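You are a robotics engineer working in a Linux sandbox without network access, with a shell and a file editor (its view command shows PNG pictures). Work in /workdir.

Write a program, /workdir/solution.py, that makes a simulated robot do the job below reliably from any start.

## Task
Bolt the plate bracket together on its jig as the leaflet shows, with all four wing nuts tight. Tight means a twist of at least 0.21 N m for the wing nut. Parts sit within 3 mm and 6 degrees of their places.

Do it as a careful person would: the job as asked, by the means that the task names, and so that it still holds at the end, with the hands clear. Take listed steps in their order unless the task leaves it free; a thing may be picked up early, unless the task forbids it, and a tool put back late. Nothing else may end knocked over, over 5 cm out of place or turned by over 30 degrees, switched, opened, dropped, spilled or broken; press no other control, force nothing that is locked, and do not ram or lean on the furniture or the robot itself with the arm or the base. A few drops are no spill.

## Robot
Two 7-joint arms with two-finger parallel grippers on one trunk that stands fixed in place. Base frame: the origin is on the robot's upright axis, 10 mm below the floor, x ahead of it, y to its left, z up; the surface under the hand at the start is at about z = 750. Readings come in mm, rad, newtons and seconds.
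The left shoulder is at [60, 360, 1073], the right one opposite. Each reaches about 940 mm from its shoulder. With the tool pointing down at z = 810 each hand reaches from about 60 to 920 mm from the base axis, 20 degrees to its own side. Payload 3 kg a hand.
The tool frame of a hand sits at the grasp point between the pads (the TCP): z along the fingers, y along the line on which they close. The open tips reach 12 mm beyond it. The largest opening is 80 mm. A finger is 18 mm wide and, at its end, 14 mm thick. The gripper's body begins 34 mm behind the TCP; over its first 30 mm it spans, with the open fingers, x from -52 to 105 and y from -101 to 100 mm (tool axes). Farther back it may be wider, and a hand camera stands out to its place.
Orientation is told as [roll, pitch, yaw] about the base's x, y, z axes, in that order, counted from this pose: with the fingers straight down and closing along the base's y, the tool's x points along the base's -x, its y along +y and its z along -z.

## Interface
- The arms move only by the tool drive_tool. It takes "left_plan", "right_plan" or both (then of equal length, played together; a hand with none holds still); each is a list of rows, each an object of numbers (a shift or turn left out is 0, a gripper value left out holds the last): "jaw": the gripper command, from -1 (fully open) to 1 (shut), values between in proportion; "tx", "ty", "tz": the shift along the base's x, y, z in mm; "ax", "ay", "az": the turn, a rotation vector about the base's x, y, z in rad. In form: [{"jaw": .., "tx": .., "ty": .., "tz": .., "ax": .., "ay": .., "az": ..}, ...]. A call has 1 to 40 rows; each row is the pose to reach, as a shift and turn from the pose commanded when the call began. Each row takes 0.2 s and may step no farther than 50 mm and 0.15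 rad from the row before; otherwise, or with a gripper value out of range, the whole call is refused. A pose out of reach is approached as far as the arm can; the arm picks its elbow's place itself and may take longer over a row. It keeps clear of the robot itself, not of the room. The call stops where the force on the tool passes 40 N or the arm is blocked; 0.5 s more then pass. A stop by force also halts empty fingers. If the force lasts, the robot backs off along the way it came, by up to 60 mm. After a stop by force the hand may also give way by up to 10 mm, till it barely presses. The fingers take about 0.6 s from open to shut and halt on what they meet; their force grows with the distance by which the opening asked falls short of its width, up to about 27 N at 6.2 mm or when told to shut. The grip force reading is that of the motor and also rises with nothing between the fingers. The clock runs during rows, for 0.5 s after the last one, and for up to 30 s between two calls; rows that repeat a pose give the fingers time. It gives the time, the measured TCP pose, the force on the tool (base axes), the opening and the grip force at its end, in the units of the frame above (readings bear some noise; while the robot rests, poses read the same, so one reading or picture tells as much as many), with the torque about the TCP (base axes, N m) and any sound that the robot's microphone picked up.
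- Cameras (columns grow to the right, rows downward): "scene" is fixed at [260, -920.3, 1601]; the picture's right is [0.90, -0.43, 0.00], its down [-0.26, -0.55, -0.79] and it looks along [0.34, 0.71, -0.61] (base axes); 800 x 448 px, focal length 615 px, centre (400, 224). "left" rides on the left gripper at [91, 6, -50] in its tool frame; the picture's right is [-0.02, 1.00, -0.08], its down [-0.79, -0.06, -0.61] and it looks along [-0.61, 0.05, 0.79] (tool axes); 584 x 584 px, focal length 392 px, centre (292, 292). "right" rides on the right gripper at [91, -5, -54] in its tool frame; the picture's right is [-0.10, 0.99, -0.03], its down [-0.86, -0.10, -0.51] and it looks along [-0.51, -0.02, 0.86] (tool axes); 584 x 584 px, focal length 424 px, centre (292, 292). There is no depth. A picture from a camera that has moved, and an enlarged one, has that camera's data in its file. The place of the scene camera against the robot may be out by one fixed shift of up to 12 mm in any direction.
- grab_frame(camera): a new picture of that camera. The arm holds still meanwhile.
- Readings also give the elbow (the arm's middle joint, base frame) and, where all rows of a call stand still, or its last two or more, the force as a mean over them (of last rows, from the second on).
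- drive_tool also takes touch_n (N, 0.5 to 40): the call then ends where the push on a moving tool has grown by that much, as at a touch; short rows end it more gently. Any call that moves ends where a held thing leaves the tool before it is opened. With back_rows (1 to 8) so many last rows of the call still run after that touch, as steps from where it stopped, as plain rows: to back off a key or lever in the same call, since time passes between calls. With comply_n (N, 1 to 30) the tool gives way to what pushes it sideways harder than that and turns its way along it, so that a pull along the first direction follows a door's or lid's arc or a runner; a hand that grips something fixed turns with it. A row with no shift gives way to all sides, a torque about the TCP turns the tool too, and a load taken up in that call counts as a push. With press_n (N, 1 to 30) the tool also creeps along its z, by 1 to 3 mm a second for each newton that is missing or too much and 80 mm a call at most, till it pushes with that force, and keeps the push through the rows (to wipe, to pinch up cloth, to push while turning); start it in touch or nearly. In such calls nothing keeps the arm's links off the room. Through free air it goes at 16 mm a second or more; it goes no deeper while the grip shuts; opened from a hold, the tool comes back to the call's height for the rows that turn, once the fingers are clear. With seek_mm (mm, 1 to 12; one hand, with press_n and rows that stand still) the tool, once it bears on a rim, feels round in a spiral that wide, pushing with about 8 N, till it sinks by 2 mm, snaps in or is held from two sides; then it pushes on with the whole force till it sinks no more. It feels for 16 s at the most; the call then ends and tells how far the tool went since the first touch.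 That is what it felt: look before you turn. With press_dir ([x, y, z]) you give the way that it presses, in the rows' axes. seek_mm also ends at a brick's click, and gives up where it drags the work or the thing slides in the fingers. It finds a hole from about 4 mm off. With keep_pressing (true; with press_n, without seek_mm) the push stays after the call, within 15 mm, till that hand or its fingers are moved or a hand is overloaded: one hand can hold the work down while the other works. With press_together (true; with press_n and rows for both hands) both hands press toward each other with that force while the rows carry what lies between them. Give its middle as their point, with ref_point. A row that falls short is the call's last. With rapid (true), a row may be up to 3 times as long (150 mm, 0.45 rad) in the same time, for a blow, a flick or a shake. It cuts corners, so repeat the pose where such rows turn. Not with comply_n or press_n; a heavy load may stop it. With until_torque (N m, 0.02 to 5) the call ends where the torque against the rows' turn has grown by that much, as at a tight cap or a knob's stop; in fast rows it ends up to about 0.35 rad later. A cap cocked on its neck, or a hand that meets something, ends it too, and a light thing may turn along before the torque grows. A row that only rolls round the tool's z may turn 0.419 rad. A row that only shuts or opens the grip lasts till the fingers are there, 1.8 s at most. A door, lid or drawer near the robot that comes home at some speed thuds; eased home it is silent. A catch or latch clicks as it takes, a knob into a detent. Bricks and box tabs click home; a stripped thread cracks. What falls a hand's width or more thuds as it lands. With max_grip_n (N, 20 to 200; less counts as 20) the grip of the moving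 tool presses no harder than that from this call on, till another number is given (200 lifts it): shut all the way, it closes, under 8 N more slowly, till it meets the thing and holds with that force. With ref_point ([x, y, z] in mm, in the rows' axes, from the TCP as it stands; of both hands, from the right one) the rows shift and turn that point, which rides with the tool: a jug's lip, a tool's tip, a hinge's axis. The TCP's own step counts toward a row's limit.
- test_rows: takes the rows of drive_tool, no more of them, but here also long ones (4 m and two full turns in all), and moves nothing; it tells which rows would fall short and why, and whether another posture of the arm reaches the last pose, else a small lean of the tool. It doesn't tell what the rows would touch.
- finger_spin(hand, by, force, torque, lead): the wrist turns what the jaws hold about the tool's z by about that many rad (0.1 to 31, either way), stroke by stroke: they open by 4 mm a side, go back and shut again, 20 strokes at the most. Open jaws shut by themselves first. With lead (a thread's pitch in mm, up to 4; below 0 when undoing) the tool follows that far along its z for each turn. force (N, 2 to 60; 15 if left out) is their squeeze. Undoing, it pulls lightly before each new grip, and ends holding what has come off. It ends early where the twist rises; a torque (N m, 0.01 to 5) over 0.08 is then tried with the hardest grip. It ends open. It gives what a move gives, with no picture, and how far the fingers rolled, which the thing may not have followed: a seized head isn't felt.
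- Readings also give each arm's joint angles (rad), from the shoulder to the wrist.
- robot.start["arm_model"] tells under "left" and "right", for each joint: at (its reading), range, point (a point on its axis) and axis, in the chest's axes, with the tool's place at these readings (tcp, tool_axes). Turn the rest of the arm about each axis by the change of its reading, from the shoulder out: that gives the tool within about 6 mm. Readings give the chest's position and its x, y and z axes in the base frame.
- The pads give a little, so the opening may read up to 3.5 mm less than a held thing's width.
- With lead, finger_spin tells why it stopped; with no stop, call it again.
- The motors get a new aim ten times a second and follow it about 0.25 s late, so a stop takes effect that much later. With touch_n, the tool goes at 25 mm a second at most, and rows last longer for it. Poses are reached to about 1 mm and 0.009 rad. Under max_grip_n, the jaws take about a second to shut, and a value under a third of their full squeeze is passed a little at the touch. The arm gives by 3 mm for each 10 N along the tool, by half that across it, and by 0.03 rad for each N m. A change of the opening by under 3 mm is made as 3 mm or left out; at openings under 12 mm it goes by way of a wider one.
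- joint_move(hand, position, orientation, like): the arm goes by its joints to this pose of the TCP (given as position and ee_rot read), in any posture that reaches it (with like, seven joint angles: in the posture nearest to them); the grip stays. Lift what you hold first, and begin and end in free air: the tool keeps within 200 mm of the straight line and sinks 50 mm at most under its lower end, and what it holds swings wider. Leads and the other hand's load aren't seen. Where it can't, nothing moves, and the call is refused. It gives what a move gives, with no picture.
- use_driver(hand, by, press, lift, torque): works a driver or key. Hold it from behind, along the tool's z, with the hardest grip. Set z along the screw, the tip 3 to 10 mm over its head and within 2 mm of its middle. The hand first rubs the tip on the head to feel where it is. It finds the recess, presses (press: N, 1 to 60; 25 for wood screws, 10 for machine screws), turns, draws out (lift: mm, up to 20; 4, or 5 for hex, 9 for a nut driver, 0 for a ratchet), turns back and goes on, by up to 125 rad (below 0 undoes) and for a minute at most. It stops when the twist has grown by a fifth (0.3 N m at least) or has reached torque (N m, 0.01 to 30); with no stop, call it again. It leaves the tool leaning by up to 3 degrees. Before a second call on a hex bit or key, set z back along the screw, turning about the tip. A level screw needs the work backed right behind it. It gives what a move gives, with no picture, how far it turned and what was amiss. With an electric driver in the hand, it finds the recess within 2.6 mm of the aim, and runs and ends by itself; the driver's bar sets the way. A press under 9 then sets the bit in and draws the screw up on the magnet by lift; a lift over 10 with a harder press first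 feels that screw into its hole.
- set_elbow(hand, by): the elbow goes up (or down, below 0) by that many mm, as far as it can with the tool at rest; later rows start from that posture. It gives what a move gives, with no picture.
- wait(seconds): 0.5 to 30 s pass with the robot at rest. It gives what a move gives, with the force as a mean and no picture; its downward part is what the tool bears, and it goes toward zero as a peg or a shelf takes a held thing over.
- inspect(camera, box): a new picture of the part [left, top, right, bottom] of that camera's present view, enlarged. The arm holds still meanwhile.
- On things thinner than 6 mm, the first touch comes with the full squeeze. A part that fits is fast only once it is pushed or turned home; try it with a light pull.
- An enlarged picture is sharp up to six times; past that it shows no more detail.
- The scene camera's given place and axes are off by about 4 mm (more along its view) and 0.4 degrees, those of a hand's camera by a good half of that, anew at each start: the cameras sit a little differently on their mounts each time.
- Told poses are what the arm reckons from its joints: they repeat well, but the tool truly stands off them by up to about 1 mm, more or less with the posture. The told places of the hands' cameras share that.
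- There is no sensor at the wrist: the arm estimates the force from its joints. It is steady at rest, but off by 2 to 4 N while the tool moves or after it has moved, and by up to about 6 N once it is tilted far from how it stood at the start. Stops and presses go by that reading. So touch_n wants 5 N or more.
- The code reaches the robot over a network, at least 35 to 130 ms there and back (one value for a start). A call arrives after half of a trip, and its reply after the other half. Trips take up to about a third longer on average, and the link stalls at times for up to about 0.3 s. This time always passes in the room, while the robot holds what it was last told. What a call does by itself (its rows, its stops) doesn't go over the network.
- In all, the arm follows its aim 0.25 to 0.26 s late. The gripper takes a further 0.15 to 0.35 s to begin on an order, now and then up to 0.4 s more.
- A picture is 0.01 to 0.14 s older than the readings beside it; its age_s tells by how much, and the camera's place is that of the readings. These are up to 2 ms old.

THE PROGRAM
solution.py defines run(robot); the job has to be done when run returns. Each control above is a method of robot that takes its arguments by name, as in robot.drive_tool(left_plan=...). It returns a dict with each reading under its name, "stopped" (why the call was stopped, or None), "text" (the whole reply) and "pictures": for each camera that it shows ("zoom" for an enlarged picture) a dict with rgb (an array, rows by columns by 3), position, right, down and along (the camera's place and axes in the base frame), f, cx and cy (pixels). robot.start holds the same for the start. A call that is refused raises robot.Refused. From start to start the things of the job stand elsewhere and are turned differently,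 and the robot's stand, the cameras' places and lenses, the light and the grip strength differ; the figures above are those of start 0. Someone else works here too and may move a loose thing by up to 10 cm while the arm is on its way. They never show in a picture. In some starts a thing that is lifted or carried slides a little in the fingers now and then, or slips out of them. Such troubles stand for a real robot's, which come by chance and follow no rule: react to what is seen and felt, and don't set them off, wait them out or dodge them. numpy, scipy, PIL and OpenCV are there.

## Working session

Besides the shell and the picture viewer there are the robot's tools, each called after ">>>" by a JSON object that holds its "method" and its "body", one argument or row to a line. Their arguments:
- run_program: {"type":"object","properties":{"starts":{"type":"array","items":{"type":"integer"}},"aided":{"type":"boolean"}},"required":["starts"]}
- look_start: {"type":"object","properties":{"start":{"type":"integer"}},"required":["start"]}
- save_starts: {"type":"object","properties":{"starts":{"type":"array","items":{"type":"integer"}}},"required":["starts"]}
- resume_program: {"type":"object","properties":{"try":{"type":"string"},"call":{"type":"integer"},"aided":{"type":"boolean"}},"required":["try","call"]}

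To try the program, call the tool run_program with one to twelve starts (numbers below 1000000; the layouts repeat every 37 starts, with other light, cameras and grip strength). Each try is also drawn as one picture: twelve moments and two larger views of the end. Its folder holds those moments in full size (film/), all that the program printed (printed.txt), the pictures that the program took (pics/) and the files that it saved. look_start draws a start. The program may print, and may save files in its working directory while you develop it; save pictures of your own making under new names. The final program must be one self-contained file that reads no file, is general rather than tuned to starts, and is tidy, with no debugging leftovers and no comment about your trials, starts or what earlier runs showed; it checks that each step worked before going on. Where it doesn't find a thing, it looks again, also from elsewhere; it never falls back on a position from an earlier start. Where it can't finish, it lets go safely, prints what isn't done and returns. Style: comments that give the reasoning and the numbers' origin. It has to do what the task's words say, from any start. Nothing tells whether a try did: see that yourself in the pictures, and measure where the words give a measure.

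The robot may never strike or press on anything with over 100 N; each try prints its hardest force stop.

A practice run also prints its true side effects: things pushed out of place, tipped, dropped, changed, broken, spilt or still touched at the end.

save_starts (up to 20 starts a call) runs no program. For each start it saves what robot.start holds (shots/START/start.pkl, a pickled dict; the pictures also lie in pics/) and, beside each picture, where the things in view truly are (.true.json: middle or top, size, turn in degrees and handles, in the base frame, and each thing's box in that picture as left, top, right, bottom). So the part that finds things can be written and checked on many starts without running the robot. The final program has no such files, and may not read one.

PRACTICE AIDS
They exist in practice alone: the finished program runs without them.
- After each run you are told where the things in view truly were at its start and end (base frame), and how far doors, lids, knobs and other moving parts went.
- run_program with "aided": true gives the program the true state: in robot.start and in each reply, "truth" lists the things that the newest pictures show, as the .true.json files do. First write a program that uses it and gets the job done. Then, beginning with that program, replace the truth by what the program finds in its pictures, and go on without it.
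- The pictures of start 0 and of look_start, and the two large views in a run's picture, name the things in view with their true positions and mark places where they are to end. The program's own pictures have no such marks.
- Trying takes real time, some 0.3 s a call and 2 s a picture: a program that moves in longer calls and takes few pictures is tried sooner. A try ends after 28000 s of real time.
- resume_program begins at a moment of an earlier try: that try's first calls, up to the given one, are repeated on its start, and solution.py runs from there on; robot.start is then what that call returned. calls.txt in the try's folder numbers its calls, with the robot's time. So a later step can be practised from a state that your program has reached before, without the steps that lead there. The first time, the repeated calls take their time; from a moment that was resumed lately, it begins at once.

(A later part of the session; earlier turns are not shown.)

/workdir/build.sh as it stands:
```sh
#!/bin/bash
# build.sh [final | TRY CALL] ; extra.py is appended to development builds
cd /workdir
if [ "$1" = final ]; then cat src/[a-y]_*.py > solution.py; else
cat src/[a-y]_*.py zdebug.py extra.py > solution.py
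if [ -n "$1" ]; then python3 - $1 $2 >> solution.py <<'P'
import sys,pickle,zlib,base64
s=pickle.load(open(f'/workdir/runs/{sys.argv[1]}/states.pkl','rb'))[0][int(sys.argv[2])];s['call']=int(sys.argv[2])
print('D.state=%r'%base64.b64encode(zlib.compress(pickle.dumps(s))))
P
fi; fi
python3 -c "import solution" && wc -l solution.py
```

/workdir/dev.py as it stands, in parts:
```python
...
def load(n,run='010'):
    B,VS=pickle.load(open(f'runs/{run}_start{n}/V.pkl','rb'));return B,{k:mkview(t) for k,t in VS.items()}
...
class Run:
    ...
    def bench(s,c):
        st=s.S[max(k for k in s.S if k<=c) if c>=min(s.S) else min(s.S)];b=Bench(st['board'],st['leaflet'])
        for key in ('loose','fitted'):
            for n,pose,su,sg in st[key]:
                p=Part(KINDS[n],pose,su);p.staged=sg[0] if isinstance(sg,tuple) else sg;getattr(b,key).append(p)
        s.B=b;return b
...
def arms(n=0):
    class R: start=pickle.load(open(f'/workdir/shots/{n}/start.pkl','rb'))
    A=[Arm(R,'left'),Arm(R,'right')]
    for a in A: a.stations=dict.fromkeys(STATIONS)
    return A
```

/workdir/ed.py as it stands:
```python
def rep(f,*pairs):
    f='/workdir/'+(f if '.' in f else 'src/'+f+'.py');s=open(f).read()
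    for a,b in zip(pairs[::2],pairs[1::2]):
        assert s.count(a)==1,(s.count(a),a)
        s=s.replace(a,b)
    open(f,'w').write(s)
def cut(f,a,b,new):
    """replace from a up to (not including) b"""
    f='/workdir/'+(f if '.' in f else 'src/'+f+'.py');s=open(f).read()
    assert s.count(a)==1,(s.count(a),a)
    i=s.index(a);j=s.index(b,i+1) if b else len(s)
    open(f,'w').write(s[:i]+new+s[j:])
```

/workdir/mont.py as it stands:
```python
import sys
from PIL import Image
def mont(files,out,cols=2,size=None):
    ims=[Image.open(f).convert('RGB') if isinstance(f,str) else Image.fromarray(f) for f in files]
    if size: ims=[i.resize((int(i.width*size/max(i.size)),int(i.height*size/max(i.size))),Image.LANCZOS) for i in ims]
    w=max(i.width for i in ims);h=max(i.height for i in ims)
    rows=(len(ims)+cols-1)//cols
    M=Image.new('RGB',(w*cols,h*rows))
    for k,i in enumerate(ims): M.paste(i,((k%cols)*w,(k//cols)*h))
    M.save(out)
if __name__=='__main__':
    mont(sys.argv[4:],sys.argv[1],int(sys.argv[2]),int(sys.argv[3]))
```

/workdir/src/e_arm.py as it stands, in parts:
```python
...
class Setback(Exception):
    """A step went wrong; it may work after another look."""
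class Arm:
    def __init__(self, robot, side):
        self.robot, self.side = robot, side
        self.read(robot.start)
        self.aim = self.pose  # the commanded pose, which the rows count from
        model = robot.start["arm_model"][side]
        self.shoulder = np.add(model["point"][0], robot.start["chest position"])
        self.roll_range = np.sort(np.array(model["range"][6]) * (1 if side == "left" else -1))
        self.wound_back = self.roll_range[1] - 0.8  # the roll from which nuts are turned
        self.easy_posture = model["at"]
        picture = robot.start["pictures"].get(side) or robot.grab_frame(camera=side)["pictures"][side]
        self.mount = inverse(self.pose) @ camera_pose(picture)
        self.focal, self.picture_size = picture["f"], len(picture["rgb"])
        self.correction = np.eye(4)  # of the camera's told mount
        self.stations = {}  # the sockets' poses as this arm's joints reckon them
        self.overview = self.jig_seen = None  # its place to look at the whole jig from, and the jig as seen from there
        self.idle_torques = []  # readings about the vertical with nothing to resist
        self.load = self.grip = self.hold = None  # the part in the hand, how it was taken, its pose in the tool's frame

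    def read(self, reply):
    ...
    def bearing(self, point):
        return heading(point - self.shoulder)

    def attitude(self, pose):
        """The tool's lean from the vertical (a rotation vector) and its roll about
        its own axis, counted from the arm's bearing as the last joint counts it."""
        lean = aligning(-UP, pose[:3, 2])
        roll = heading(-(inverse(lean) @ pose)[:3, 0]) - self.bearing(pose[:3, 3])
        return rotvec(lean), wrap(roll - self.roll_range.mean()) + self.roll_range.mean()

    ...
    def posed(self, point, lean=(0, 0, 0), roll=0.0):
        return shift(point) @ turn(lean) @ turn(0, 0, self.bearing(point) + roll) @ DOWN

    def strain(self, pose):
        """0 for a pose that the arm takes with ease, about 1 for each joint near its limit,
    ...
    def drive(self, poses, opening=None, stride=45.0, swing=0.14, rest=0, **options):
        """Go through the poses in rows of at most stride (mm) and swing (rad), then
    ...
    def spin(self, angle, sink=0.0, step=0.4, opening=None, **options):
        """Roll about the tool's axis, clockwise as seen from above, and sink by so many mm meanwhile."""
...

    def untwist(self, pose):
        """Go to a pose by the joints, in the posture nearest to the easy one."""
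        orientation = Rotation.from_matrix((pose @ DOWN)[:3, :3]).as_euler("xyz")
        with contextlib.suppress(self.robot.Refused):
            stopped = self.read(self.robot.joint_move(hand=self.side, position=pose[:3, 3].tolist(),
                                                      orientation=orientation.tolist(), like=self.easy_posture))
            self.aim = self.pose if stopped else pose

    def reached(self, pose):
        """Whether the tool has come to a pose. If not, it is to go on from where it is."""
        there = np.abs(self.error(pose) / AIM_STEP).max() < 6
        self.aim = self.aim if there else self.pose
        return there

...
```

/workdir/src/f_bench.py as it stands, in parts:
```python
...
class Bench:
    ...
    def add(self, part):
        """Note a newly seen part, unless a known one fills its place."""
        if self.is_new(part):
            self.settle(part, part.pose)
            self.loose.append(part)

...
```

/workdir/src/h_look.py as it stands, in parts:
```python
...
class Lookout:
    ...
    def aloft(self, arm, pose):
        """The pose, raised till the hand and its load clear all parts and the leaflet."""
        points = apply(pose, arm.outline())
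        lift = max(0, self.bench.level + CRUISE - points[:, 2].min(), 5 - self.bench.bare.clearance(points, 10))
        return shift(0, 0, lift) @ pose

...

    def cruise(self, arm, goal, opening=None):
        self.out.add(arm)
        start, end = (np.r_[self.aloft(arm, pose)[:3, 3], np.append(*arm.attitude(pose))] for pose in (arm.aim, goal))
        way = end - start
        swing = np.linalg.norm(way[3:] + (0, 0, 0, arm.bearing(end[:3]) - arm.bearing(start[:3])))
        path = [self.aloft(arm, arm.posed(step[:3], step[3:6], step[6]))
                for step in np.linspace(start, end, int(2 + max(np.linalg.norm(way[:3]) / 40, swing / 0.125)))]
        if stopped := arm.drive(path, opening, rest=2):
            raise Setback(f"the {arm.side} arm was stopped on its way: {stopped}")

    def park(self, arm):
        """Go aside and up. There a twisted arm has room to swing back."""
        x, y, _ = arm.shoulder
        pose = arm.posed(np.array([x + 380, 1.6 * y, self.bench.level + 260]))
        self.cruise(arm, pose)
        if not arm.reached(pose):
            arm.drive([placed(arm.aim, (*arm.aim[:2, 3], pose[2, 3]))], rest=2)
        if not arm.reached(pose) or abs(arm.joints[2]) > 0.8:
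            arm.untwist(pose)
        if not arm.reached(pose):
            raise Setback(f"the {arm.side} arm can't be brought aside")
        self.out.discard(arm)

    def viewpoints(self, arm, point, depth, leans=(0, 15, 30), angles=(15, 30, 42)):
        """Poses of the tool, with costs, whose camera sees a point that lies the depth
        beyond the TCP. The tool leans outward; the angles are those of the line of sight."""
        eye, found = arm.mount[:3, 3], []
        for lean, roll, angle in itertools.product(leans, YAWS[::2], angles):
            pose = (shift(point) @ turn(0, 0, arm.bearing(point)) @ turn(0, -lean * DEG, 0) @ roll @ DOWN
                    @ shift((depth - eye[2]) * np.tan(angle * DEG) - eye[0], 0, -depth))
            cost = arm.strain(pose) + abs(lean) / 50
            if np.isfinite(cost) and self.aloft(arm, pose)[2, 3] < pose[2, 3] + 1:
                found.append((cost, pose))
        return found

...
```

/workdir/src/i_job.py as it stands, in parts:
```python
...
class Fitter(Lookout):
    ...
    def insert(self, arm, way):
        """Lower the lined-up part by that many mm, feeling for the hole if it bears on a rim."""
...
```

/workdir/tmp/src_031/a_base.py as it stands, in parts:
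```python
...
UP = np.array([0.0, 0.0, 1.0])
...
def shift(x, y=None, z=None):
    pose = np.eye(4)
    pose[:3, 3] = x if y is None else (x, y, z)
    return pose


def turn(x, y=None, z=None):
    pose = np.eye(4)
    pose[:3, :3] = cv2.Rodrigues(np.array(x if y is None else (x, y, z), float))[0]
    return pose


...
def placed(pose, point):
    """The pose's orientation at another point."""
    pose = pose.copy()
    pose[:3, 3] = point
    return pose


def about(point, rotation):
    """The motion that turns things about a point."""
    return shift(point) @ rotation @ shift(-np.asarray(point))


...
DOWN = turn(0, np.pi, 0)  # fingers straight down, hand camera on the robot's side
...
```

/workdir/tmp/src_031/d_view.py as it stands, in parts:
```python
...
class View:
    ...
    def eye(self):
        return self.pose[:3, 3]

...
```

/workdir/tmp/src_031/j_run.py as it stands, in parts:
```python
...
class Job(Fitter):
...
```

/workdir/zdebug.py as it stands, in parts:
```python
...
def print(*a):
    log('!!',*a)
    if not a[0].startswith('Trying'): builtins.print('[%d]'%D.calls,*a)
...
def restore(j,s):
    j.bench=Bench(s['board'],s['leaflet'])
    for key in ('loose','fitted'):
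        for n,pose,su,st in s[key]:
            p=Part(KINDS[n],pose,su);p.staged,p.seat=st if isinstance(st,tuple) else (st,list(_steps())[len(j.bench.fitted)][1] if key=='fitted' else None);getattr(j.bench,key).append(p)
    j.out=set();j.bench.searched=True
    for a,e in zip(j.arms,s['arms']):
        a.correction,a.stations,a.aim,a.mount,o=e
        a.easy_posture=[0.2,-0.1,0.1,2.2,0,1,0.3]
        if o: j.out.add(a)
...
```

```bash
cd /workdir && python3 mont.py tmp/m.png 3 500 runs/031_start119/d0788.jpg runs/031_start119/d0790.jpg runs/031_start119/d0792.jpg; cat t13.py; sed -n 20,205p src/d_view.py
```

```text
from dev import *
A=arms(0)
for a in sys.argv[1:]:
    n,c,k=a.split(':');R=Run(n);b=R.bench(int(c))
    for p in b.loose:
        if p.kind.name.startswith(k):
            print(n,R.bd(p.pose))
            pl=Planner(b,A,p,shift(0,0 if p.kind in SHEETS else 30,45));t=time.time();m=pl.move(A,(FIT,STAND,SHIFT))
            print('  move',m.grip and (m.use,round(m.cost,1),(inverse(p.pose)@m.grip.tool)[:3,3].round(1),m.grip.tool[:3,2].round(2)),'%.1fs'%(time.time()-t));t=time.time();d=pl.nudge(0)
            print('  drag',d and (d.arm.side,d.press,R.bd(d.tool),(d.way@b.board[:3,:3]).round()),'%.1fs'%(time.time()-t))
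    pose = shift(picture["position"])
    pose[:3, :3] = left @ right
    return pose


class View:
    """A picture, its camera's pose and the (shape, pose) pairs known to block it."""

    def __init__(self, rgb, focal, centre, pose, screens=()):
        self.rgb, self.focal, self.centre, self.pose = rgb, focal, np.array(centre), pose
        self.screens = list(screens)
        self.reductions = {}

    @property
    def eye(self):
        return self.pose[:3, 3]

    def gradients(self):
        """Scaled so that 1 is a faint edge: three times the picture's grain."""
        across, down = crisp_gradients(self.rgb.astype(np.float32))
        grain = np.percentile(np.sqrt((across ** 2 + down ** 2).sum(2))[::3, ::3], 40)
        return np.array([across, down]) / max(3 * grain, 0.8)

    def edge_pixels(self):
        """A mask of thin edges, and the direction across the edge at each pixel."""
        across, down = self.gradients
        xx, yy, xy = (across * across).sum(2), (down * down).sum(2), (across * down).sum(2)
        strength, angle = np.sqrt(xx + yy), np.arctan2(2 * xy, xx - yy) / 2
        thin = cv2.Canny(*[(100 * strength * part).astype(np.int16) for part in (np.cos(angle), np.sin(angle))],
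                         100, 160, L2gradient=True)
        return (thin > 0) & (strength > 0.3 * cv2.dilate(strength, np.ones((15, 15), np.uint8))), angle

    @property
    def strong_edges(self):
        """Edges without the ragged rims of shadows, which are under 6 grey levels a pixel."""
        return self.edge_pixels[0] & (np.square(self.gradients).sum((0, 3)) > 2.5 ** 2)

    def masked(self, mask):
        """The view with the edges under a mask left out of any search."""
        view = View(self.rgb, self.focal, self.centre, self.pose, self.screens)
        view.gradients, view.edge_pixels = self.gradients, (self.edge_pixels[0] & (mask == 0), self.edge_pixels[1])
        return view

    def edge_distances(self):
        """For each of 12 directions, the distance (px) to the nearest edge that runs so."""
        edges, angle = self.edge_pixels
        distances = np.array([cv2.distanceTransform(
            (~(edges & (np.abs(wrap(angle - k * np.pi / 12, np.pi)) < 20 * DEG))).astype(np.uint8), cv2.DIST_L2, 3)
            for k in range(12)])
        distances[:, [0, -1]] = distances[:, :, [0, -1]] = 999  # the border stands for all that is beyond it
        return np.minimum(distances, 999)

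    def seen_from(self, frame):
        """The same picture, with its poses counted from another frame."""
        view = copy.copy(self)
        view.pose = inverse(frame) @ self.pose
        view.screens = [(shape, inverse(frame) @ pose) for shape, pose in self.screens]
        return view

    def smoothed(self, shape, pose):
        """The view in which a shape's outline is smooth: pixels of a third of its pitch blur a thread away."""
        factor = round(PITCH / 3 / self.pixel_size(pose[:3, 3]))
        if factor < 2 or not shape.ragged(pose):
            return self
        if factor not in self.reductions:
            self.reductions[factor] = View(cv2.resize(self.rgb, None, None, 1 / factor, 1 / factor, cv2.INTER_AREA),
                                           self.focal / factor, self.centre / factor, self.pose)
        view = self.reductions[factor]
        view.pose, view.screens = self.pose, self.screens
        return view

    def project(self, points):
        local = apply(inverse(self.pose), points)
        return self.centre + self.focal * local[..., :2] / np.maximum(local[..., 2:], 1)

    def fill(self, mask, solids, pose):
        for solid in solids:
            outline = self.project(apply(pose, np.vstack(solid))).clip(-30000, 30000)
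            cv2.fillConvexPoly(mask, cv2.convexHull(outline.astype(np.int32)), 1)

    def trace(self, mask, shape, pose, margin, value):
        """Mark the pixels within the margin (mm) of the shape's edges."""
        points = shape.edges(pose, self.eye)[0]
        for point in points[self.frames(self.project(points))]:
            cv2.circle(mask, self.project(point).astype(int).tolist(), int(1 + margin / self.pixel_size(point)), value, -1)

    def frames(self, pixels):
        return np.all((pixels > 4) & (pixels < np.array(self.rgb.shape[1::-1]) - 4), -1)

    def shows(self, points):
        seen = self.frames(self.project(points))
        for shape, pose in self.screens:
            back = inverse(pose)
            seen[seen] = ~shape.hides(apply(back, points[seen]), apply(back, self.eye))
        return seen

    def edge_offsets(self, shape, pose, reach):
        """For each visible edge point of the shape: the direction across the edge
        and across the line of sight, and how far that way (mm, up to the reach)
        the picture has an edge; NaN where it has none."""
        points, tangents = shape.edges(pose, self.eye)
        seen = self.shows(points)
        points, tangents = points[seen], tangents[seen]
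        if not len(points):
            return points, tangents, np.zeros(0)
        sideways = unit(np.cross(tangents, points - self.eye))
        pixels = self.project(points)
        along = unit(self.project(points + 0.1 * tangents) - pixels)
        normals = along[:, ::-1] * (1, -1)
        scale = np.sum((self.project(points + 0.1 * sideways) - pixels) * normals, 1) / 0.1
        span = max(2.0, reach * np.median(np.abs(scale)))
        steps = np.arange(-np.ceil(span) - 1, np.ceil(span) + 2)
        lines = pixels[:, None] + steps[:, None] * normals[:, None]
        across, down = (sample(gradient, lines) for gradient in self.gradients)
        nx, ny = normals.T[:, :, None, None]
        strength = np.linalg.norm(across * nx + down * ny, axis=2)
        askew = np.linalg.norm(across * ny - down * nx, axis=2)[:, 1:-1]
        before, here, after = strength[:, :-2], strength[:, 1:-1], strength[:, 2:]
        # The filter rings: a strong edge has side lobes of a fifth of its height.
        crest = cv2.dilate(strength, np.ones((1, 13), np.uint8))[:, 1:-1]
        peak = (here >= before) & (here > after) & (here > 1) & (here > 1.5 * askew) & (here > 0.3 * crest)
        merit = peak * np.minimum(here, 4) ** 0.5 * np.exp(-(steps[1:-1] / span) ** 2)
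        rows, best = np.arange(len(points)), merit.argmax(1)
        before, here, after = before[rows, best], here[rows, best], after[rows, best]
        found = steps[best + 1] + 0.5 * (before - after) / np.minimum(before - 2 * here + after, -1e-6)
        return points, sideways, np.where(merit[rows, best] > 0, found / scale, np.nan)

    def on_level(self, pixels, z):
        """Where the lines of sight through the pixels meet a height."""
        flat = (np.asarray(pixels, float) - self.centre) / self.focal
        rays = np.concatenate([flat, np.ones_like(flat[..., :1])], -1) @ self.pose[:3, :3].T
        return self.eye + rays * (z - self.eye[2]) / np.minimum(rays[..., 2:], -1e-3)

    def nearness(self, points, tangents, shifts, slack):
        """For each shift, how near (0 to 1) edge points come to edges in the picture that run their way."""
        seen = np.flatnonzero(self.shows(points))
        if len(seen) < 0.2 * len(points):
            return np.zeros(len(shifts))
        seen = seen[np.linspace(0, len(seen) - 1, 70).astype(int)]
        points = points[seen]
        along = self.project(points + 0.1 * tangents[seen]) - self.project(points)
        directions = np.round(np.arctan2(along[:, 0], -along[:, 1]) * 12 / np.pi).astype(int) % 12
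        local = (apply(inverse(self.pose), points).T[:, None].astype(np.float32)
                 + (shifts @ self.pose[:3, :3]).T[..., None].astype(np.float32))
        columns, rows = (np.clip(np.float32(self.centre[k]) + np.float32(self.focal) * local[k] / local[2], 0,
                                 self.rgb.shape[1 - k] - 1).astype(int) for k in (0, 1))
        gaps = self.edge_distances[directions, rows, columns] * np.float32(self.pixel_size(points.mean(0)) / slack)
        return np.mean(1 / (1 + gaps ** 2), 1)

    def likeness(self, shape, pose, shifts, slack):
        """For each shift of the pose, how much (0 to 1) the picture looks like the shape."""
        outline = self.smoothed(shape, pose).nearness(*shape.edges(pose, self.eye), shifts, slack)
        return self.with_thread(outline, shape, pose, shifts)

    def with_thread(self, score, shape, pose, shifts):
        """A lying bolt mirrors what it lies on and has little outline; its thread makes up for that."""
        if shape.ragged(pose):
            return 0.6 * score + 0.4 * self.nearness(*shape.thread(pose, self.eye), shifts, PITCH / 2)
        return score

    def pixel_size(self, point):
        return np.linalg.norm(point - self.eye) / self.focal

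    def support(self, shape, pose):
        """The share of the shape's visible edges that the picture bears out. The direction that is
        borne out least counts half: any long straight edge bears out those that run its way."""
        view = self.smoothed(shape, pose)
        slack = max(0.22, 0.9 * view.pixel_size(pose[:3, 3]))
        _, sideways, offsets = view.edge_offsets(shape, pose, slack)
        borne = np.abs(offsets) < slack
        share = borne.sum() / max(len(borne), 20)
        points, tangents = shape.edges(pose, self.eye)
        seen, every = ((across @ self.pose[:3, :3] @ ring(1, 0).T) ** 4
                       for across in (sideways, unit(np.cross(tangents, points - self.eye))))
        shares = share + (borne - share) @ seen / np.maximum(every.sum(0), 1)  # hidden edges count as average
        return np.max(self.with_thread((shares.mean() + shares.min()) / 2, shape, pose, np.zeros((1, 3))))

    def allows(self, shape, pose):
        """Whether a small part is all in the picture, isn't seen edge-on (any two lines look like
        that) and has few edges on it that aren't its own. Only a bolt has more: its thread."""
        inside = np.zeros(self.rgb.shape[:2], np.uint8)
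        self.fill(inside, shape.solids, pose)
        stray = inside.copy()
```

View /workdir/tmp/m.png

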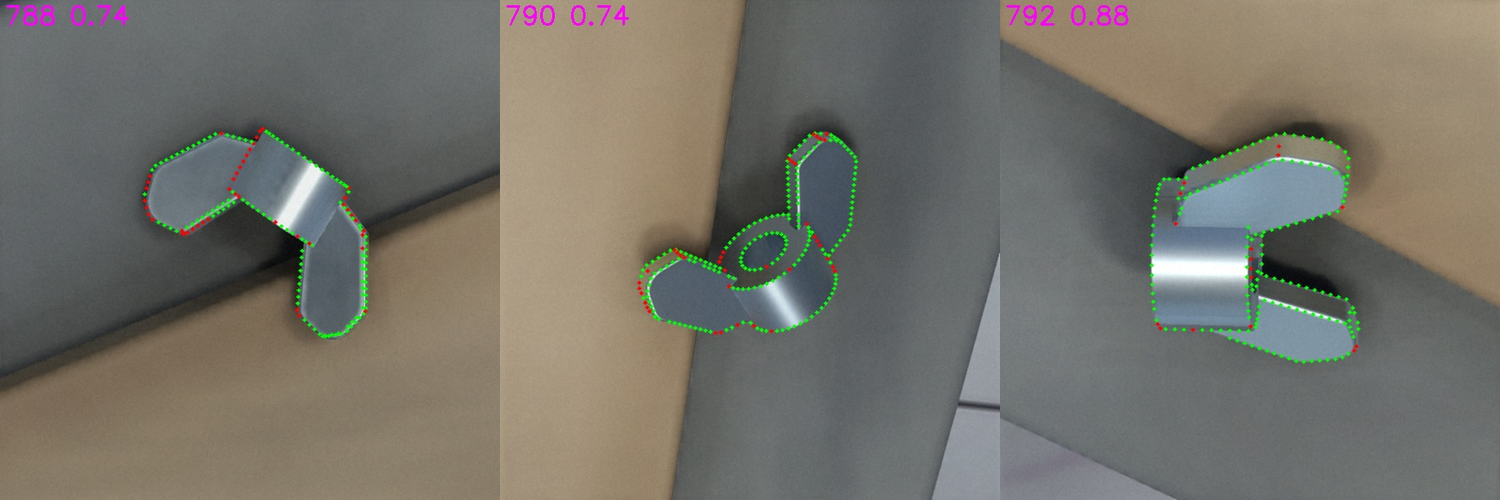

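>>> {"method": "resume_program", "body": {
  "try": "034_start47",
  "call": 141,
  "aided": true
}}

```text
start 47: the program ran to its end; ended at 314 s after 17 calls; force stops 0; side effects: pb nut2 is still touched; picture: runs/035_start47/film.png
truly, at the start (base frame, mm): slim bracket plate middle [609.0, 149.0, 772.0], turned 87.0 degrees; grey felt liner middle [710.0, 348.0, 773.0], turned 155.0 degrees; slim bracket plate middle [722.0, 453.0, 772.0], turned 167.0 degrees; long bolt middle [541.0, 79.0, 776.0], turned -51.0 degrees; white spacer middle [823.0, -151.0, 764.0], turned 63.0 degrees; wide washer middle [650.0, -24.0, 767.0], turned 69.0 degrees; long bolt middle [770.0, -63.0, 776.0], turned -179.0 degrees; white spacer middle [818.0, -203.0, 764.0], turned -117.0 degrees; wide washer middle [648.0, -81.0, 767.0], turned 104.0 degrees; long bolt middle [667.0, 32.0, 776.0], turned -121.0 degrees; white spacer middle [829.0, 154.0, 764.0], turned 4.0 degrees; wide washer middle [645.0, -139.0, 767.0], turned 99.0 degrees; long bolt middle [693.0, -61.0, 776.0], turned -32.0 degrees; white spacer middle [601.0, -238.0, 764.0], turned 82.0 degrees; wide washer middle [642.0, -197.0, 767.0], turned 90.0 degrees; wing nut middle [521.0, -120.0, 763.0], turned -12.0 degrees
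truly, at the end (base frame, mm): slim bracket plate middle [609.0, 149.0, 772.0], turned 87.0 degrees; grey felt liner middle [710.0, 348.0, 773.0], turned 155.0 degrees; slim bracket plate middle [722.0, 453.0, 772.0], turned 167.0 degrees; long bolt middle [541.0, 79.0, 776.0], turned -51.0 degrees; white spacer middle [823.0, -151.0, 764.0], turned 63.0 degrees; wide washer middle [650.0, -24.0, 767.0], turned 69.0 degrees; long bolt middle [770.0, -63.0, 776.0], turned -179.0 degrees; white spacer middle [818.0, -203.0, 764.0], turned -117.0 degrees; wide washer middle [648.0, -81.0, 767.0], turned 104.0 degrees; long bolt middle [667.0, 32.0, 776.0], turned -121.0 degrees; white spacer middle [829.0, 154.0, 764.0], turned 4.0 degrees; wide washer middle [645.0, -139.0, 767.0], turned 99.0 degrees; long bolt middle [693.0, -61.0, 776.0], turned -32.0 degrees; white spacer middle [601.0, -238.0, 764.0], turned 82.0 degrees; wide washer middle [642.0, -197.0, 767.0], turned 90.0 degrees; wing nut middle [543.0, 27.0, 765.0], turned 60.0 degrees
[5] Not finished: the left arm can't be brought aside. Parts still to fit: {'bolt': 4, 'plate': 2, 'liner': 1, 'spacer': 4, 'washer': 4, 'wing nut': 4}. Wing nuts tight: 0 of 4.
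[17] fitted 0 real 155 MB 124
```

```bash
cd /workdir && cut -c1-400 runs/035_start47/log.txt | head -20; Q=' ' ./tr 035 47 0 6; tail -18 runs/035_start47/calls.txt | head -8; python3 t13.py 031_start119:785:wing
```

```text
   2    0.0  [-0.85  0.87  0.82  1.91 -2.67 -0.57  2.08]
   5  304.9  !! Not finished: the left arm can't be brought aside. Parts still to fit: {'bolt': 4, 'plate': 2, 'liner': 1, 'spacer': 4, 'washer': 4, 'wing nut': 4}. Wing nuts tight: 0 of 4.
  17  314.1  !! fitted 0 real 155 MB 124
3 304.1 l at [-141. 245.6 129. ] r-11 err [-119. 330.4 131. ] [36.5 34.3 50.1] F [1.5 0.6 0.5] -0.3 w 8.2 q [-0.9 0.8 0.8 1.9 -2.7 -0.6 2.1] 
4 304.9 l at [-141.9 244.2 139.5] r-10 err [0.9 1.4 120.5] [-0. -0. -0.5] F [1.6 1.1 2.1] -0.41 w 8.2 q [-0.9 0.8 0.8 1.9 -2.6 -0.6 2.1] 
6 306.0 l at [-141.7 244.4 139.4] r-10 err [-0.2 -0.2 0.1] [-0. 0. -0.1] F [1.8 1.1 1.9] -0.43 w 8.2 q [-0.9 0.8 0.8 1.9 -2.6 -0.6 2.1] 
137 286.6 s drive_tool
138 291.9 s drive_tool
139 292.0 s inspect
140 301.8 s drive_tool
141 302.7 s drive_tool
142 302.8 s grab_frame
143 303.0 s grab_frame
144 304.1 s drive_tool
031_start119 [  -5.9 -282.3    6.5] t90.2 y89.5
  move ('stand up', np.float64(2.6), array([14.8,  6.9, 17.5]), array([ 0.1 , -0.22, -0.97])) 2.0s
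  drag ('right', None, '[  22.5 -280.    12.3] t180.0 y15.7', array([-20.,   4.,  -0.])) 16.4s
031_start119 [-238.2 -190.     0.3] t87.9 y-52.8
  move ('stand up', np.float64(3.7), array([15.2, 10.7, 17.5]), array([-0.12,  0.07, -0.99])) 3.6s
  drag ('left', None, '[-239.3 -230.5    3.1] t180.0 y15.7', array([ 0., 20.,  0.])) 1.3s
```

```bash
cd /workdir && cat > extra.py <<'E'
def work(j):
    L=j.arms[0];j.out={L};R=L.robot
    print(R.start['arm_model']['left']['range'], R.start['arm_model']['left']['at'])
    L.easy_posture=[0.2,-0.1,0.1,2.2,0,1,0.3]
    def jm(pose,**k):
        o=Rotation.from_matrix((pose @ DOWN)[:3, :3]).as_euler("xyz")
        try:
            r=R.joint_move(hand='left',position=pose[:3,3].tolist(),orientation=o.tolist(),**k);L.read(r);L.aim=L.pose
            print('ok',r['stopped'],L.joints,L.pose[:3,3],L.width);return True
        except R.Refused as e: print('refused',str(e)[:400])
    x,y,_=L.shoulder;pose=L.posed(np.array([x+380,1.6*y,1020]))
    L.drive([placed(L.aim, (*L.aim[:2, 3], pose[2, 3]))], rest=2);L.aim=L.pose;print(L.pose[:3,3],L.joints)
    jm(pose,like=L.easy_posture) or jm(pose) or jm(L.posed(L.pose[:3,3]+100*UP),like=L.easy_posture) or jm(L.posed(L.pose[:3,3]+100*UP))
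    raise SystemExit
Job.work=work
E
./build.sh
```

```text
2199 solution.py
```

>>> {"method": "resume_program", "body": {
  "try": "034_start47",
  "call": 141,
  "aided": true
}}

```text
start 47: the program ran to its end; ended at 303 s after 2 calls; force stops 0; side effects: pb nut2 is still touched; picture: runs/036_start47/film.png
truly, at the start (base frame, mm): slim bracket plate middle [609.0, 149.0, 772.0], turned 87.0 degrees; grey felt liner middle [710.0, 348.0, 773.0], turned 155.0 degrees; slim bracket plate middle [722.0, 453.0, 772.0], turned 167.0 degrees; long bolt middle [541.0, 79.0, 776.0], turned -51.0 degrees; white spacer middle [823.0, -151.0, 764.0], turned 63.0 degrees; wide washer middle [650.0, -24.0, 767.0], turned 69.0 degrees; long bolt middle [770.0, -63.0, 776.0], turned -179.0 degrees; white spacer middle [818.0, -203.0, 764.0], turned -117.0 degrees; wide washer middle [648.0, -81.0, 767.0], turned 104.0 degrees; long bolt middle [667.0, 32.0, 776.0], turned -121.0 degrees; white spacer middle [829.0, 154.0, 764.0], turned 4.0 degrees; wide washer middle [645.0, -139.0, 767.0], turned 99.0 degrees; long bolt middle [693.0, -61.0, 776.0], turned -32.0 degrees; white spacer middle [601.0, -238.0, 764.0], turned 82.0 degrees; wide washer middle [642.0, -197.0, 767.0], turned 90.0 degrees; wing nut middle [521.0, -120.0, 763.0], turned -12.0 degrees
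truly, at the end (base frame, mm): slim bracket plate middle [609.0, 149.0, 772.0], turned 87.0 degrees; grey felt liner middle [710.0, 348.0, 773.0], turned 155.0 degrees; slim bracket plate middle [722.0, 453.0, 772.0], turned 167.0 degrees; long bolt middle [541.0, 79.0, 776.0], turned -51.0 degrees; white spacer middle [823.0, -151.0, 764.0], turned 63.0 degrees; wide washer middle [650.0, -24.0, 767.0], turned 69.0 degrees; long bolt middle [770.0, -63.0, 776.0], turned -179.0 degrees; white spacer middle [818.0, -203.0, 764.0], turned -117.0 degrees; wide washer middle [648.0, -81.0, 767.0], turned 104.0 degrees; long bolt middle [667.0, 32.0, 776.0], turned -121.0 degrees; white spacer middle [829.0, 154.0, 764.0], turned 4.0 degrees; wide washer middle [645.0, -139.0, 767.0], turned 99.0 degrees; long bolt middle [693.0, -61.0, 776.0], turned -32.0 degrees; white spacer middle [601.0, -238.0, 764.0], turned 82.0 degrees; wide washer middle [642.0, -197.0, 767.0], turned 90.0 degrees; wing nut middle [543.0, 27.0, 765.0], turned 60.0 degrees
[2] ange'], R.start['arm_model']['left']['at'])
    ~~~~~^^^^^^^^^^^^^^^^^^^^^^^^^^^^^^^^^^^^^^^^^^^^^^^^^^^^^^^^^^^^^^^^^^^^^^^^^^^
  File "solution.py", line 2062, in print
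    if not a[0].startswith('Trying'): builtins.print('[%d]'%D.calls,*a)
           ^^^^^^^^^^^^^^^
AttributeError: 'list' object has no attribute 'startswith'

[2] fitted 0 real 1 MB 123
```

```bash
cd /workdir && sed -i "s/    print(R.start\['arm_model'\]/    print('r',R.start['arm_model']/" extra.py && ./build.sh
```

```text
2199 solution.py
```

>>> {"method": "resume_program", "body": {
  "try": "034_start47",
  "call": 141,
  "aided": true
}}

```text
start 47: the program ran to its end; ended at 304 s after 3 calls; force stops 0; side effects: pb nut2 is still touched; picture: runs/037_start47/film.png
truly, at the start (base frame, mm): slim bracket plate middle [609.0, 149.0, 772.0], turned 87.0 degrees; grey felt liner middle [710.0, 348.0, 773.0], turned 155.0 degrees; slim bracket plate middle [722.0, 453.0, 772.0], turned 167.0 degrees; long bolt middle [541.0, 79.0, 776.0], turned -51.0 degrees; white spacer middle [823.0, -151.0, 764.0], turned 63.0 degrees; wide washer middle [650.0, -24.0, 767.0], turned 69.0 degrees; long bolt middle [770.0, -63.0, 776.0], turned -179.0 degrees; white spacer middle [818.0, -203.0, 764.0], turned -117.0 degrees; wide washer middle [648.0, -81.0, 767.0], turned 104.0 degrees; long bolt middle [667.0, 32.0, 776.0], turned -121.0 degrees; white spacer middle [829.0, 154.0, 764.0], turned 4.0 degrees; wide washer middle [645.0, -139.0, 767.0], turned 99.0 degrees; long bolt middle [693.0, -61.0, 776.0], turned -32.0 degrees; white spacer middle [601.0, -238.0, 764.0], turned 82.0 degrees; wide washer middle [642.0, -197.0, 767.0], turned 90.0 degrees; wing nut middle [521.0, -120.0, 763.0], turned -12.0 degrees
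truly, at the end (base frame, mm): slim bracket plate middle [609.0, 149.0, 772.0], turned 87.0 degrees; grey felt liner middle [710.0, 348.0, 773.0], turned 155.0 degrees; slim bracket plate middle [722.0, 453.0, 772.0], turned 167.0 degrees; long bolt middle [541.0, 79.0, 776.0], turned -51.0 degrees; white spacer middle [823.0, -151.0, 764.0], turned 63.0 degrees; wide washer middle [650.0, -24.0, 767.0], turned 69.0 degrees; long bolt middle [770.0, -63.0, 776.0], turned -179.0 degrees; white spacer middle [818.0, -203.0, 764.0], turned -117.0 degrees; wide washer middle [648.0, -81.0, 767.0], turned 104.0 degrees; long bolt middle [667.0, 32.0, 776.0], turned -121.0 degrees; white spacer middle [829.0, 154.0, 764.0], turned 4.0 degrees; wide washer middle [645.0, -139.0, 767.0], turned 99.0 degrees; long bolt middle [693.0, -61.0, 776.0], turned -32.0 degrees; white spacer middle [601.0, -238.0, 764.0], turned 82.0 degrees; wide washer middle [642.0, -197.0, 767.0], turned 90.0 degrees; wing nut middle [543.0, 27.0, 765.0], turned 60.0 degrees
[2] r [[-2.86234, 2.86234], [-1.72788, 1.72788], [-2.86234, 2.86234], [0.10472, 3.03687], [-2.86234, 2.86234], [-0.57596, 3.12414], [-3.64774, 2.07694]] [0.12182, 0.15551, 0.08831, 1.79472, -0.01501, 1.19223, 0.21433]
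[3] ],L.joints)
                                                                               ~~~~~^^^^^^^^^^^^^^^^^^^^^^^
  File "solution.py", line 2062, in print
    if not a[0].startswith('Trying'): builtins.print('[%d]'%D.calls,*a)
           ^^^^^^^^^^^^^^^
AttributeError: 'numpy.ndarray' object has no attribute 'startswith'

[3] fitted 0 real 2 MB 123
```

```bash
cd /workdir && sed -i "s/if not a\[0\].startswith('Trying')/if not str(a[0]).startswith('Trying')/" zdebug.py && ./build.sh
```

```text
2199 solution.py
```

>>> {"method": "resume_program", "body": {
  "try": "034_start47",
  "call": 141,
  "aided": true
}}

```text
start 47: the program ran to its end; ended at 304 s after 7 calls; force stops 0; side effects: pb nut2 is still touched; picture: runs/038_start47/film.png
truly, at the start (base frame, mm): slim bracket plate middle [609.0, 149.0, 772.0], turned 87.0 degrees; grey felt liner middle [710.0, 348.0, 773.0], turned 155.0 degrees; slim bracket plate middle [722.0, 453.0, 772.0], turned 167.0 degrees; long bolt middle [541.0, 79.0, 776.0], turned -51.0 degrees; white spacer middle [823.0, -151.0, 764.0], turned 63.0 degrees; wide washer middle [650.0, -24.0, 767.0], turned 69.0 degrees; long bolt middle [770.0, -63.0, 776.0], turned -179.0 degrees; white spacer middle [818.0, -203.0, 764.0], turned -117.0 degrees; wide washer middle [648.0, -81.0, 767.0], turned 104.0 degrees; long bolt middle [667.0, 32.0, 776.0], turned -121.0 degrees; white spacer middle [829.0, 154.0, 764.0], turned 4.0 degrees; wide washer middle [645.0, -139.0, 767.0], turned 99.0 degrees; long bolt middle [693.0, -61.0, 776.0], turned -32.0 degrees; white spacer middle [601.0, -238.0, 764.0], turned 82.0 degrees; wide washer middle [642.0, -197.0, 767.0], turned 90.0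 degrees; wing nut middle [521.0, -120.0, 763.0], turned -12.0 degrees
truly, at the end (base frame, mm): slim bracket plate middle [609.0, 149.0, 772.0], turned 87.0 degrees; grey felt liner middle [710.0, 348.0, 773.0], turned 155.0 degrees; slim bracket plate middle [722.0, 453.0, 772.0], turned 167.0 degrees; long bolt middle [541.0, 79.0, 776.0], turned -51.0 degrees; white spacer middle [823.0, -151.0, 764.0], turned 63.0 degrees; wide washer middle [650.0, -24.0, 767.0], turned 69.0 degrees; long bolt middle [770.0, -63.0, 776.0], turned -179.0 degrees; white spacer middle [818.0, -203.0, 764.0], turned -117.0 degrees; wide washer middle [648.0, -81.0, 767.0], turned 104.0 degrees; long bolt middle [667.0, 32.0, 776.0], turned -121.0 degrees; white spacer middle [829.0, 154.0, 764.0], turned 4.0 degrees; wide washer middle [645.0, -139.0, 767.0], turned 99.0 degrees; long bolt middle [693.0, -61.0, 776.0], turned -32.0 degrees; white spacer middle [601.0, -238.0, 764.0], turned 82.0 degrees; wide washer middle [642.0, -197.0, 767.0], turned 90.0 degrees; wing nut middle [543.0, 27.0, 765.0], turned 60.0 degrees
[2] r [[-2.86234, 2.86234], [-1.72788, 1.72788], [-2.86234, 2.86234], [0.10472, 3.03687], [-2.86234, 2.86234], [-0.57596, 3.12414], [-3.64774, 2.07694]] [0.12182, 0.15551, 0.08831, 1.79472, -0.01501, 1.19223, 0.21433]
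[3] [558.5 246.1 894.3] [-0.87  0.84  0.84  1.94 -2.65 -0.56  2.07]
[4] refused it found no way there; nothing moved
[5] refused it found no way there; nothing moved
[6] refused it found no way there; nothing moved
[7] refused it found no way there; nothing moved
[7] fitted 0 real 4 MB 123
```

```bash
cd /workdir && cat > extra.py <<'E'
def work(j):
    L=j.arms[0];j.out={L};R=L.robot;M=R.start['arm_model']['left']
    easy=np.array([0.2,-0.1,0.1,2.2,0,1,0.3])
    def fk(q):
        T=np.eye(4)
        for p,a,d in zip(M['point'],M['axis'],q-np.array(M['at'])): T=T@about(np.array(p),turn(np.array(a)*d))
        t=shift(M['tcp']);t[:3,:3]=np.array(M['tool_axes']).T
        return shift(R.start['chest position'])@T@t
    def jm(pose,**k):
        o=Rotation.from_matrix((pose @ DOWN)[:3, :3]).as_euler("xyz")
        try:
            r=R.joint_move(hand='left',position=pose[:3,3].tolist(),orientation=o.tolist(),**k);L.read(r);L.aim=L.pose
            print('ok',r['stopped'],L.joints,L.pose[:3,3],L.width);return True
        except R.Refused as e: print('refused',pose[:3,3])
    print((fk(L.joints)-L.pose)[:3].round(2).tolist(), L.pose[:3,2])
    print([fk(L.joints+s*(easy-L.joints))[:3,3].round().tolist() for s in (.2,.4,.6,.8,1)])
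    x,y,_=L.shoulder;pose=L.posed(np.array([x+380,1.6*y,1020]))
    for s in (1,.5,.25,.1):
        q=L.joints+s*(easy-L.joints)
        if jm(fk(q),like=q.tolist()): break
    else:
        L.spin(0.6);print(L.joints);L.aim=L.pose
    jm(pose,like=easy.tolist())
    raise SystemExit
Job.work=work
E
./build.sh
```

```text
2209 solution.py
```

>>> {"method": "resume_program", "body": {
  "try": "034_start47",
  "call": 141,
  "aided": true
}}

```text
start 47: the program ran to its end; ended at 305 s after 6 calls; force stops 0; side effects: pb nut2 is still touched; picture: runs/039_start47/film.png
truly, at the start (base frame, mm): slim bracket plate middle [609.0, 149.0, 772.0], turned 87.0 degrees; grey felt liner middle [710.0, 348.0, 773.0], turned 155.0 degrees; slim bracket plate middle [722.0, 453.0, 772.0], turned 167.0 degrees; long bolt middle [541.0, 79.0, 776.0], turned -51.0 degrees; white spacer middle [823.0, -151.0, 764.0], turned 63.0 degrees; wide washer middle [650.0, -24.0, 767.0], turned 69.0 degrees; long bolt middle [770.0, -63.0, 776.0], turned -179.0 degrees; white spacer middle [818.0, -203.0, 764.0], turned -117.0 degrees; wide washer middle [648.0, -81.0, 767.0], turned 104.0 degrees; long bolt middle [667.0, 32.0, 776.0], turned -121.0 degrees; white spacer middle [829.0, 154.0, 764.0], turned 4.0 degrees; wide washer middle [645.0, -139.0, 767.0], turned 99.0 degrees; long bolt middle [693.0, -61.0, 776.0], turned -32.0 degrees; white spacer middle [601.0, -238.0, 764.0], turned 82.0 degrees; wide washer middle [642.0, -197.0, 767.0], turned 90.0 degrees; wing nut middle [521.0, -120.0, 763.0], turned -12.0 degrees
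truly, at the end (base frame, mm): slim bracket plate middle [609.0, 149.0, 772.0], turned 87.0 degrees; grey felt liner middle [710.0, 348.0, 773.0], turned 155.0 degrees; slim bracket plate middle [722.0, 453.0, 772.0], turned 167.0 degrees; long bolt middle [541.0, 79.0, 776.0], turned -51.0 degrees; white spacer middle [823.0, -151.0, 764.0], turned 63.0 degrees; wide washer middle [650.0, -24.0, 767.0], turned 69.0 degrees; long bolt middle [770.0, -63.0, 776.0], turned -179.0 degrees; white spacer middle [818.0, -203.0, 764.0], turned -117.0 degrees; wide washer middle [648.0, -81.0, 767.0], turned 104.0 degrees; long bolt middle [667.0, 32.0, 776.0], turned -121.0 degrees; white spacer middle [829.0, 154.0, 764.0], turned 4.0 degrees; wide washer middle [645.0, -139.0, 767.0], turned 99.0 degrees; long bolt middle [693.0, -61.0, 776.0], turned -32.0 degrees; white spacer middle [601.0, -238.0, 764.0], turned 82.0 degrees; wide washer middle [642.0, -197.0, 767.0], turned 90.0 degrees; wing nut middle [543.0, 27.0, 765.0], turned 60.0 degrees
[2] [[0.0, 0.0, 0.0, -0.08], [0.0, 0.0, 0.0, -1.02], [-0.0, 0.0, -0.0, 0.11]] [ 0.2  -0.72 -0.66]
[2] [[641.0, 206.0, 906.0], [699.0, 215.0, 941.0], [705.0, 243.0, 988.0], [652.0, 251.0, 1032.0], [557.0, 207.0, 1070.0]]
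[3] refused [ 557.04  206.52 1069.63]
[4] refused [710.09 228.97 963.84]
[5] ok None [-0.59  0.64  0.65  1.98 -2.02 -0.18  1.65] [659.3 204.4 913.3] 8.2
[6] refused [ 440.  576. 1020.]
[6] fitted 0 real 4 MB 123
```

```bash
cd /workdir && cat > tmp/e.py <<'E'
import sys;sys.path.insert(0,'/workdir')
from ed import *
cut('e_arm','    def untwist(self, pose):','    def reached','''    def tool_at(self, joints):
        """The tool's pose at these joint angles."""
        model, pose = self.model, shift(self.robot.start["chest position"])
        for point, axis, angle in zip(model["point"], model["axis"], joints - model["at"]):
            pose = pose @ about(point, turn(angle * np.array(axis)))
        return pose @ np.r_[np.c_[np.transpose(model["tool_axes"]), model["tcp"]], [(0, 0, 0, 1)]]

    def swing(self, pose, joints):
        """Go to a pose by the joints, in the posture nearest to these angles, if the robot finds a way."""
        orientation = Rotation.from_matrix((pose @ DOWN)[:3, :3]).as_euler("xyz")
        with contextlib.suppress(self.robot.Refused):
            stopped = self.read(self.robot.joint_move(hand=self.side, position=pose[:3, 3].tolist(),
                                                      orientation=orientation.tolist(), like=joints.tolist()))
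            self.aim = self.pose if stopped else pose

''')
rep('e_arm','''        model = robot.start["arm_model"][side]
''','''        self.model = model = robot.start["arm_model"][side]
''','self.easy_posture = model["at"]','self.easy_posture = self.joints')
cut('h_look','    def cruise','    def viewpoints','''    def cruise(self, arm, goal, opening=None):
        def leg(start, end):  # each a point, a lean and a roll
            way = end - start
            swing = np.linalg.norm(way[3:] + (0, 0, 0, arm.bearing(end[:3]) - arm.bearing(start[:3])))
            count = int(2 + max(np.linalg.norm(way[:3]) / 40, swing / 0.125))
            return [self.aloft(arm, arm.posed(step[:3], step[3:6], step[6])) for step in np.linspace(start, end, count)]

        self.out.add(arm)
        here, there = (np.r_[self.aloft(arm, pose)[:3, 3], np.append(*arm.attitude(pose))] for pose in (arm.aim, goal))
        path = leg(here, there)
        if not all(np.isfinite(arm.strain(pose)) for pose in path[1:-1]):  # it may be easier to stand the hand up midway
            midway = (here + there) / 2 * (1, 1, 1, 0, 0, 0, 1)
            path = min(path, leg(here, midway) + leg(midway, there)[1:],
                       key=lambda poses: sum(np.isinf(arm.strain(pose)) for pose in poses))
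        if stopped := arm.drive(path, opening, rest=2):
            raise Setback(f"the {arm.side} arm was stopped on its way: {stopped}")

    def park(self, arm):
        """Go aside and up. There a twisted arm has room to swing back."""
        x, y, _ = arm.shoulder
        pose = arm.posed(np.array([x + 380, 1.6 * y, self.bench.level + 260]))
        self.cruise(arm, pose)
        if not arm.reached(pose):  # caught at its joints' limits, it comes free only in small steps of the joints
            for joints in np.linspace(arm.joints, arm.easy_posture, 8)[1:]:
                arm.swing(self.aloft(arm, arm.tool_at(joints)), joints)
            self.cruise(arm, pose)
        if not arm.reached(pose):
            raise Setback(f"the {arm.side} arm can't be brought aside")
        if abs(arm.joints[2]) > 0.8:
            arm.swing(pose, arm.easy_posture)
        self.out.discard(arm)

''')
rep('zdebug.py','a.easy_posture=[0.2,-0.1,0.1,2.2,0,1,0.3]','a.easy_posture=np.array([0.2,-0.1,0.1,2.2,0,1,0.3])')
E
python3 tmp/e.py
cat > extra.py <<'E'
def work(j):
    L=j.arms[0];j.out={L};L.easy_posture=np.array([0.2,-0.1,0.1,2.2,0,1,0.3])
    print(L.joints);j.park(L);print(L.joints,L.pose[:3,3],L.width)
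    raise SystemExit
Job.work=work
E
./build.sh
```

```text
2205 solution.py
```

>>> {"method": "resume_program", "body": {
  "try": "034_start47",
  "call": 141,
  "aided": true
}}

```text
start 47: the program ran to its end; ended at 317 s after 11 calls; force stops 0; side effects: pb nut2 is still touched; picture: runs/040_start47/film.png
truly, at the start (base frame, mm): slim bracket plate middle [609.0, 149.0, 772.0], turned 87.0 degrees; grey felt liner middle [710.0, 348.0, 773.0], turned 155.0 degrees; slim bracket plate middle [722.0, 453.0, 772.0], turned 167.0 degrees; long bolt middle [541.0, 79.0, 776.0], turned -51.0 degrees; white spacer middle [823.0, -151.0, 764.0], turned 63.0 degrees; wide washer middle [650.0, -24.0, 767.0], turned 69.0 degrees; long bolt middle [770.0, -63.0, 776.0], turned -179.0 degrees; white spacer middle [818.0, -203.0, 764.0], turned -117.0 degrees; wide washer middle [648.0, -81.0, 767.0], turned 104.0 degrees; long bolt middle [667.0, 32.0, 776.0], turned -121.0 degrees; white spacer middle [829.0, 154.0, 764.0], turned 4.0 degrees; wide washer middle [645.0, -139.0, 767.0], turned 99.0 degrees; long bolt middle [693.0, -61.0, 776.0], turned -32.0 degrees; white spacer middle [601.0, -238.0, 764.0], turned 82.0 degrees; wide washer middle [642.0, -197.0, 767.0], turned 90.0 degrees; wing nut middle [521.0, -120.0, 763.0], turned -12.0 degrees
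truly, at the end (base frame, mm): slim bracket plate middle [609.0, 149.0, 772.0], turned 87.0 degrees; grey felt liner middle [710.0, 348.0, 773.0], turned 155.0 degrees; slim bracket plate middle [722.0, 453.0, 772.0], turned 167.0 degrees; long bolt middle [541.0, 79.0, 776.0], turned -51.0 degrees; white spacer middle [823.0, -151.0, 764.0], turned 63.0 degrees; wide washer middle [650.0, -24.0, 767.0], turned 69.0 degrees; long bolt middle [770.0, -63.0, 776.0], turned -179.0 degrees; white spacer middle [818.0, -203.0, 764.0], turned -117.0 degrees; wide washer middle [648.0, -81.0, 767.0], turned 104.0 degrees; long bolt middle [667.0, 32.0, 776.0], turned -121.0 degrees; white spacer middle [829.0, 154.0, 764.0], turned 4.0 degrees; wide washer middle [645.0, -139.0, 767.0], turned 99.0 degrees; long bolt middle [693.0, -61.0, 776.0], turned -32.0 degrees; white spacer middle [601.0, -238.0, 764.0], turned 82.0 degrees; wide washer middle [642.0, -197.0, 767.0], turned 90.0 degrees; wing nut middle [543.0, 27.0, 765.0], turned 60.0 degrees
[2] [-0.85  0.87  0.82  1.91 -2.67 -0.57  2.08]
[11] [-0.23 -0.29 -0.28  2.5  -0.1   0.92  0.07] [ 439.7  576.1 1025.3] 8.2
[11] fitted 0 real 13 MB 125
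```

```bash
cd /workdir && ls shots | tr '\n' ' '; ls shots/8 shots/8/pics; python3 - <<'E'
import json,glob
d=json.load(open(glob.glob('/workdir/shots/8/pics/*scene*.true.json')[0]))
print(json.dumps(d)[:1500])
E
```

```text
0 1 10 11 12 13 14 15 16 17 18 19 2 3 37 38 39 4 5 50 6 7 74 75 76 8 87 9 shots/8:
pics
start.pkl

shots/8/pics:
000_left.json
000_left.png
000_left.true.json
000_right.json
000_right.png
000_right.true.json
000_scene.json
000_scene.png
000_scene.true.json
{"time_s": 0.0, "things": [{"name": "slim bracket plate", "centre": [520.0, 70.0, 770.0], "size": [208.0, 56.0, 3.0], "yaw": -96.0, "tilt": 0, "foot_top_z": [768.0, 771.0], "box": [334, 189, 427, 266]}, {"name": "grey felt liner", "centre": [640.0, 263.0, 771.0], "size": [208.0, 56.0, 5.0], "yaw": 5.0, "tilt": 0, "foot_top_z": [768.0, 773.0], "box": [304, 112, 378, 182]}, {"name": "slim bracket plate", "centre": [647.0, 366.0, 770.0], "size": [208.0, 56.0, 3.0], "yaw": 12.0, "tilt": 0, "foot_top_z": [768.0, 771.0], "box": [275, 92, 338, 158]}, {"name": "long bolt", "centre": [748.0, -147.0, 765.0], "size": [10.0, 12.0, 39.0], "yaw": -170.0, "tilt": 0, "foot_top_z": [745.0, 784.0], "box": [527, 198, 535, 212]}, {"name": "white spacer", "centre": [439.0, 63.0, 762.0], "size": [18.0, 18.0, 16.0], "yaw": -133.0, "tilt": 0, "foot_top_z": [754.0, 770.0], "box": [351, 253, 361, 265]}, {"name": "wide washer", "centre": [552.0, -105.0, 765.0], "size": [18.0, 18.0, 2.0], "yaw": 98.0, "tilt": 0, "foot_top_z": [764.0, 766.0], "box": [458, 257, 467, 266]}, {"name": "long bolt", "centre": [622.0, -250.0, 774.0], "size": [10.0, 12.0, 39.0], "yaw": 86.0, "tilt": 0, "foot_top_z": [754.0, 793.0], "box": [544, 267, 553, 281]}, {"name": "white spacer", "centre": [398.0, -275.0, 762.0], "size": [18.0, 18.0, 16.0], "yaw":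 162.0, "tilt": 0, "foot_top_z": [754.0, 770.0], "box": [492, 375, 505, 388]}, {"name": "wide washer", "centre": [546.0, -162.0, 765.0], "size": [18.0, 18.0, 2.0], "yaw": -112.0, 
```

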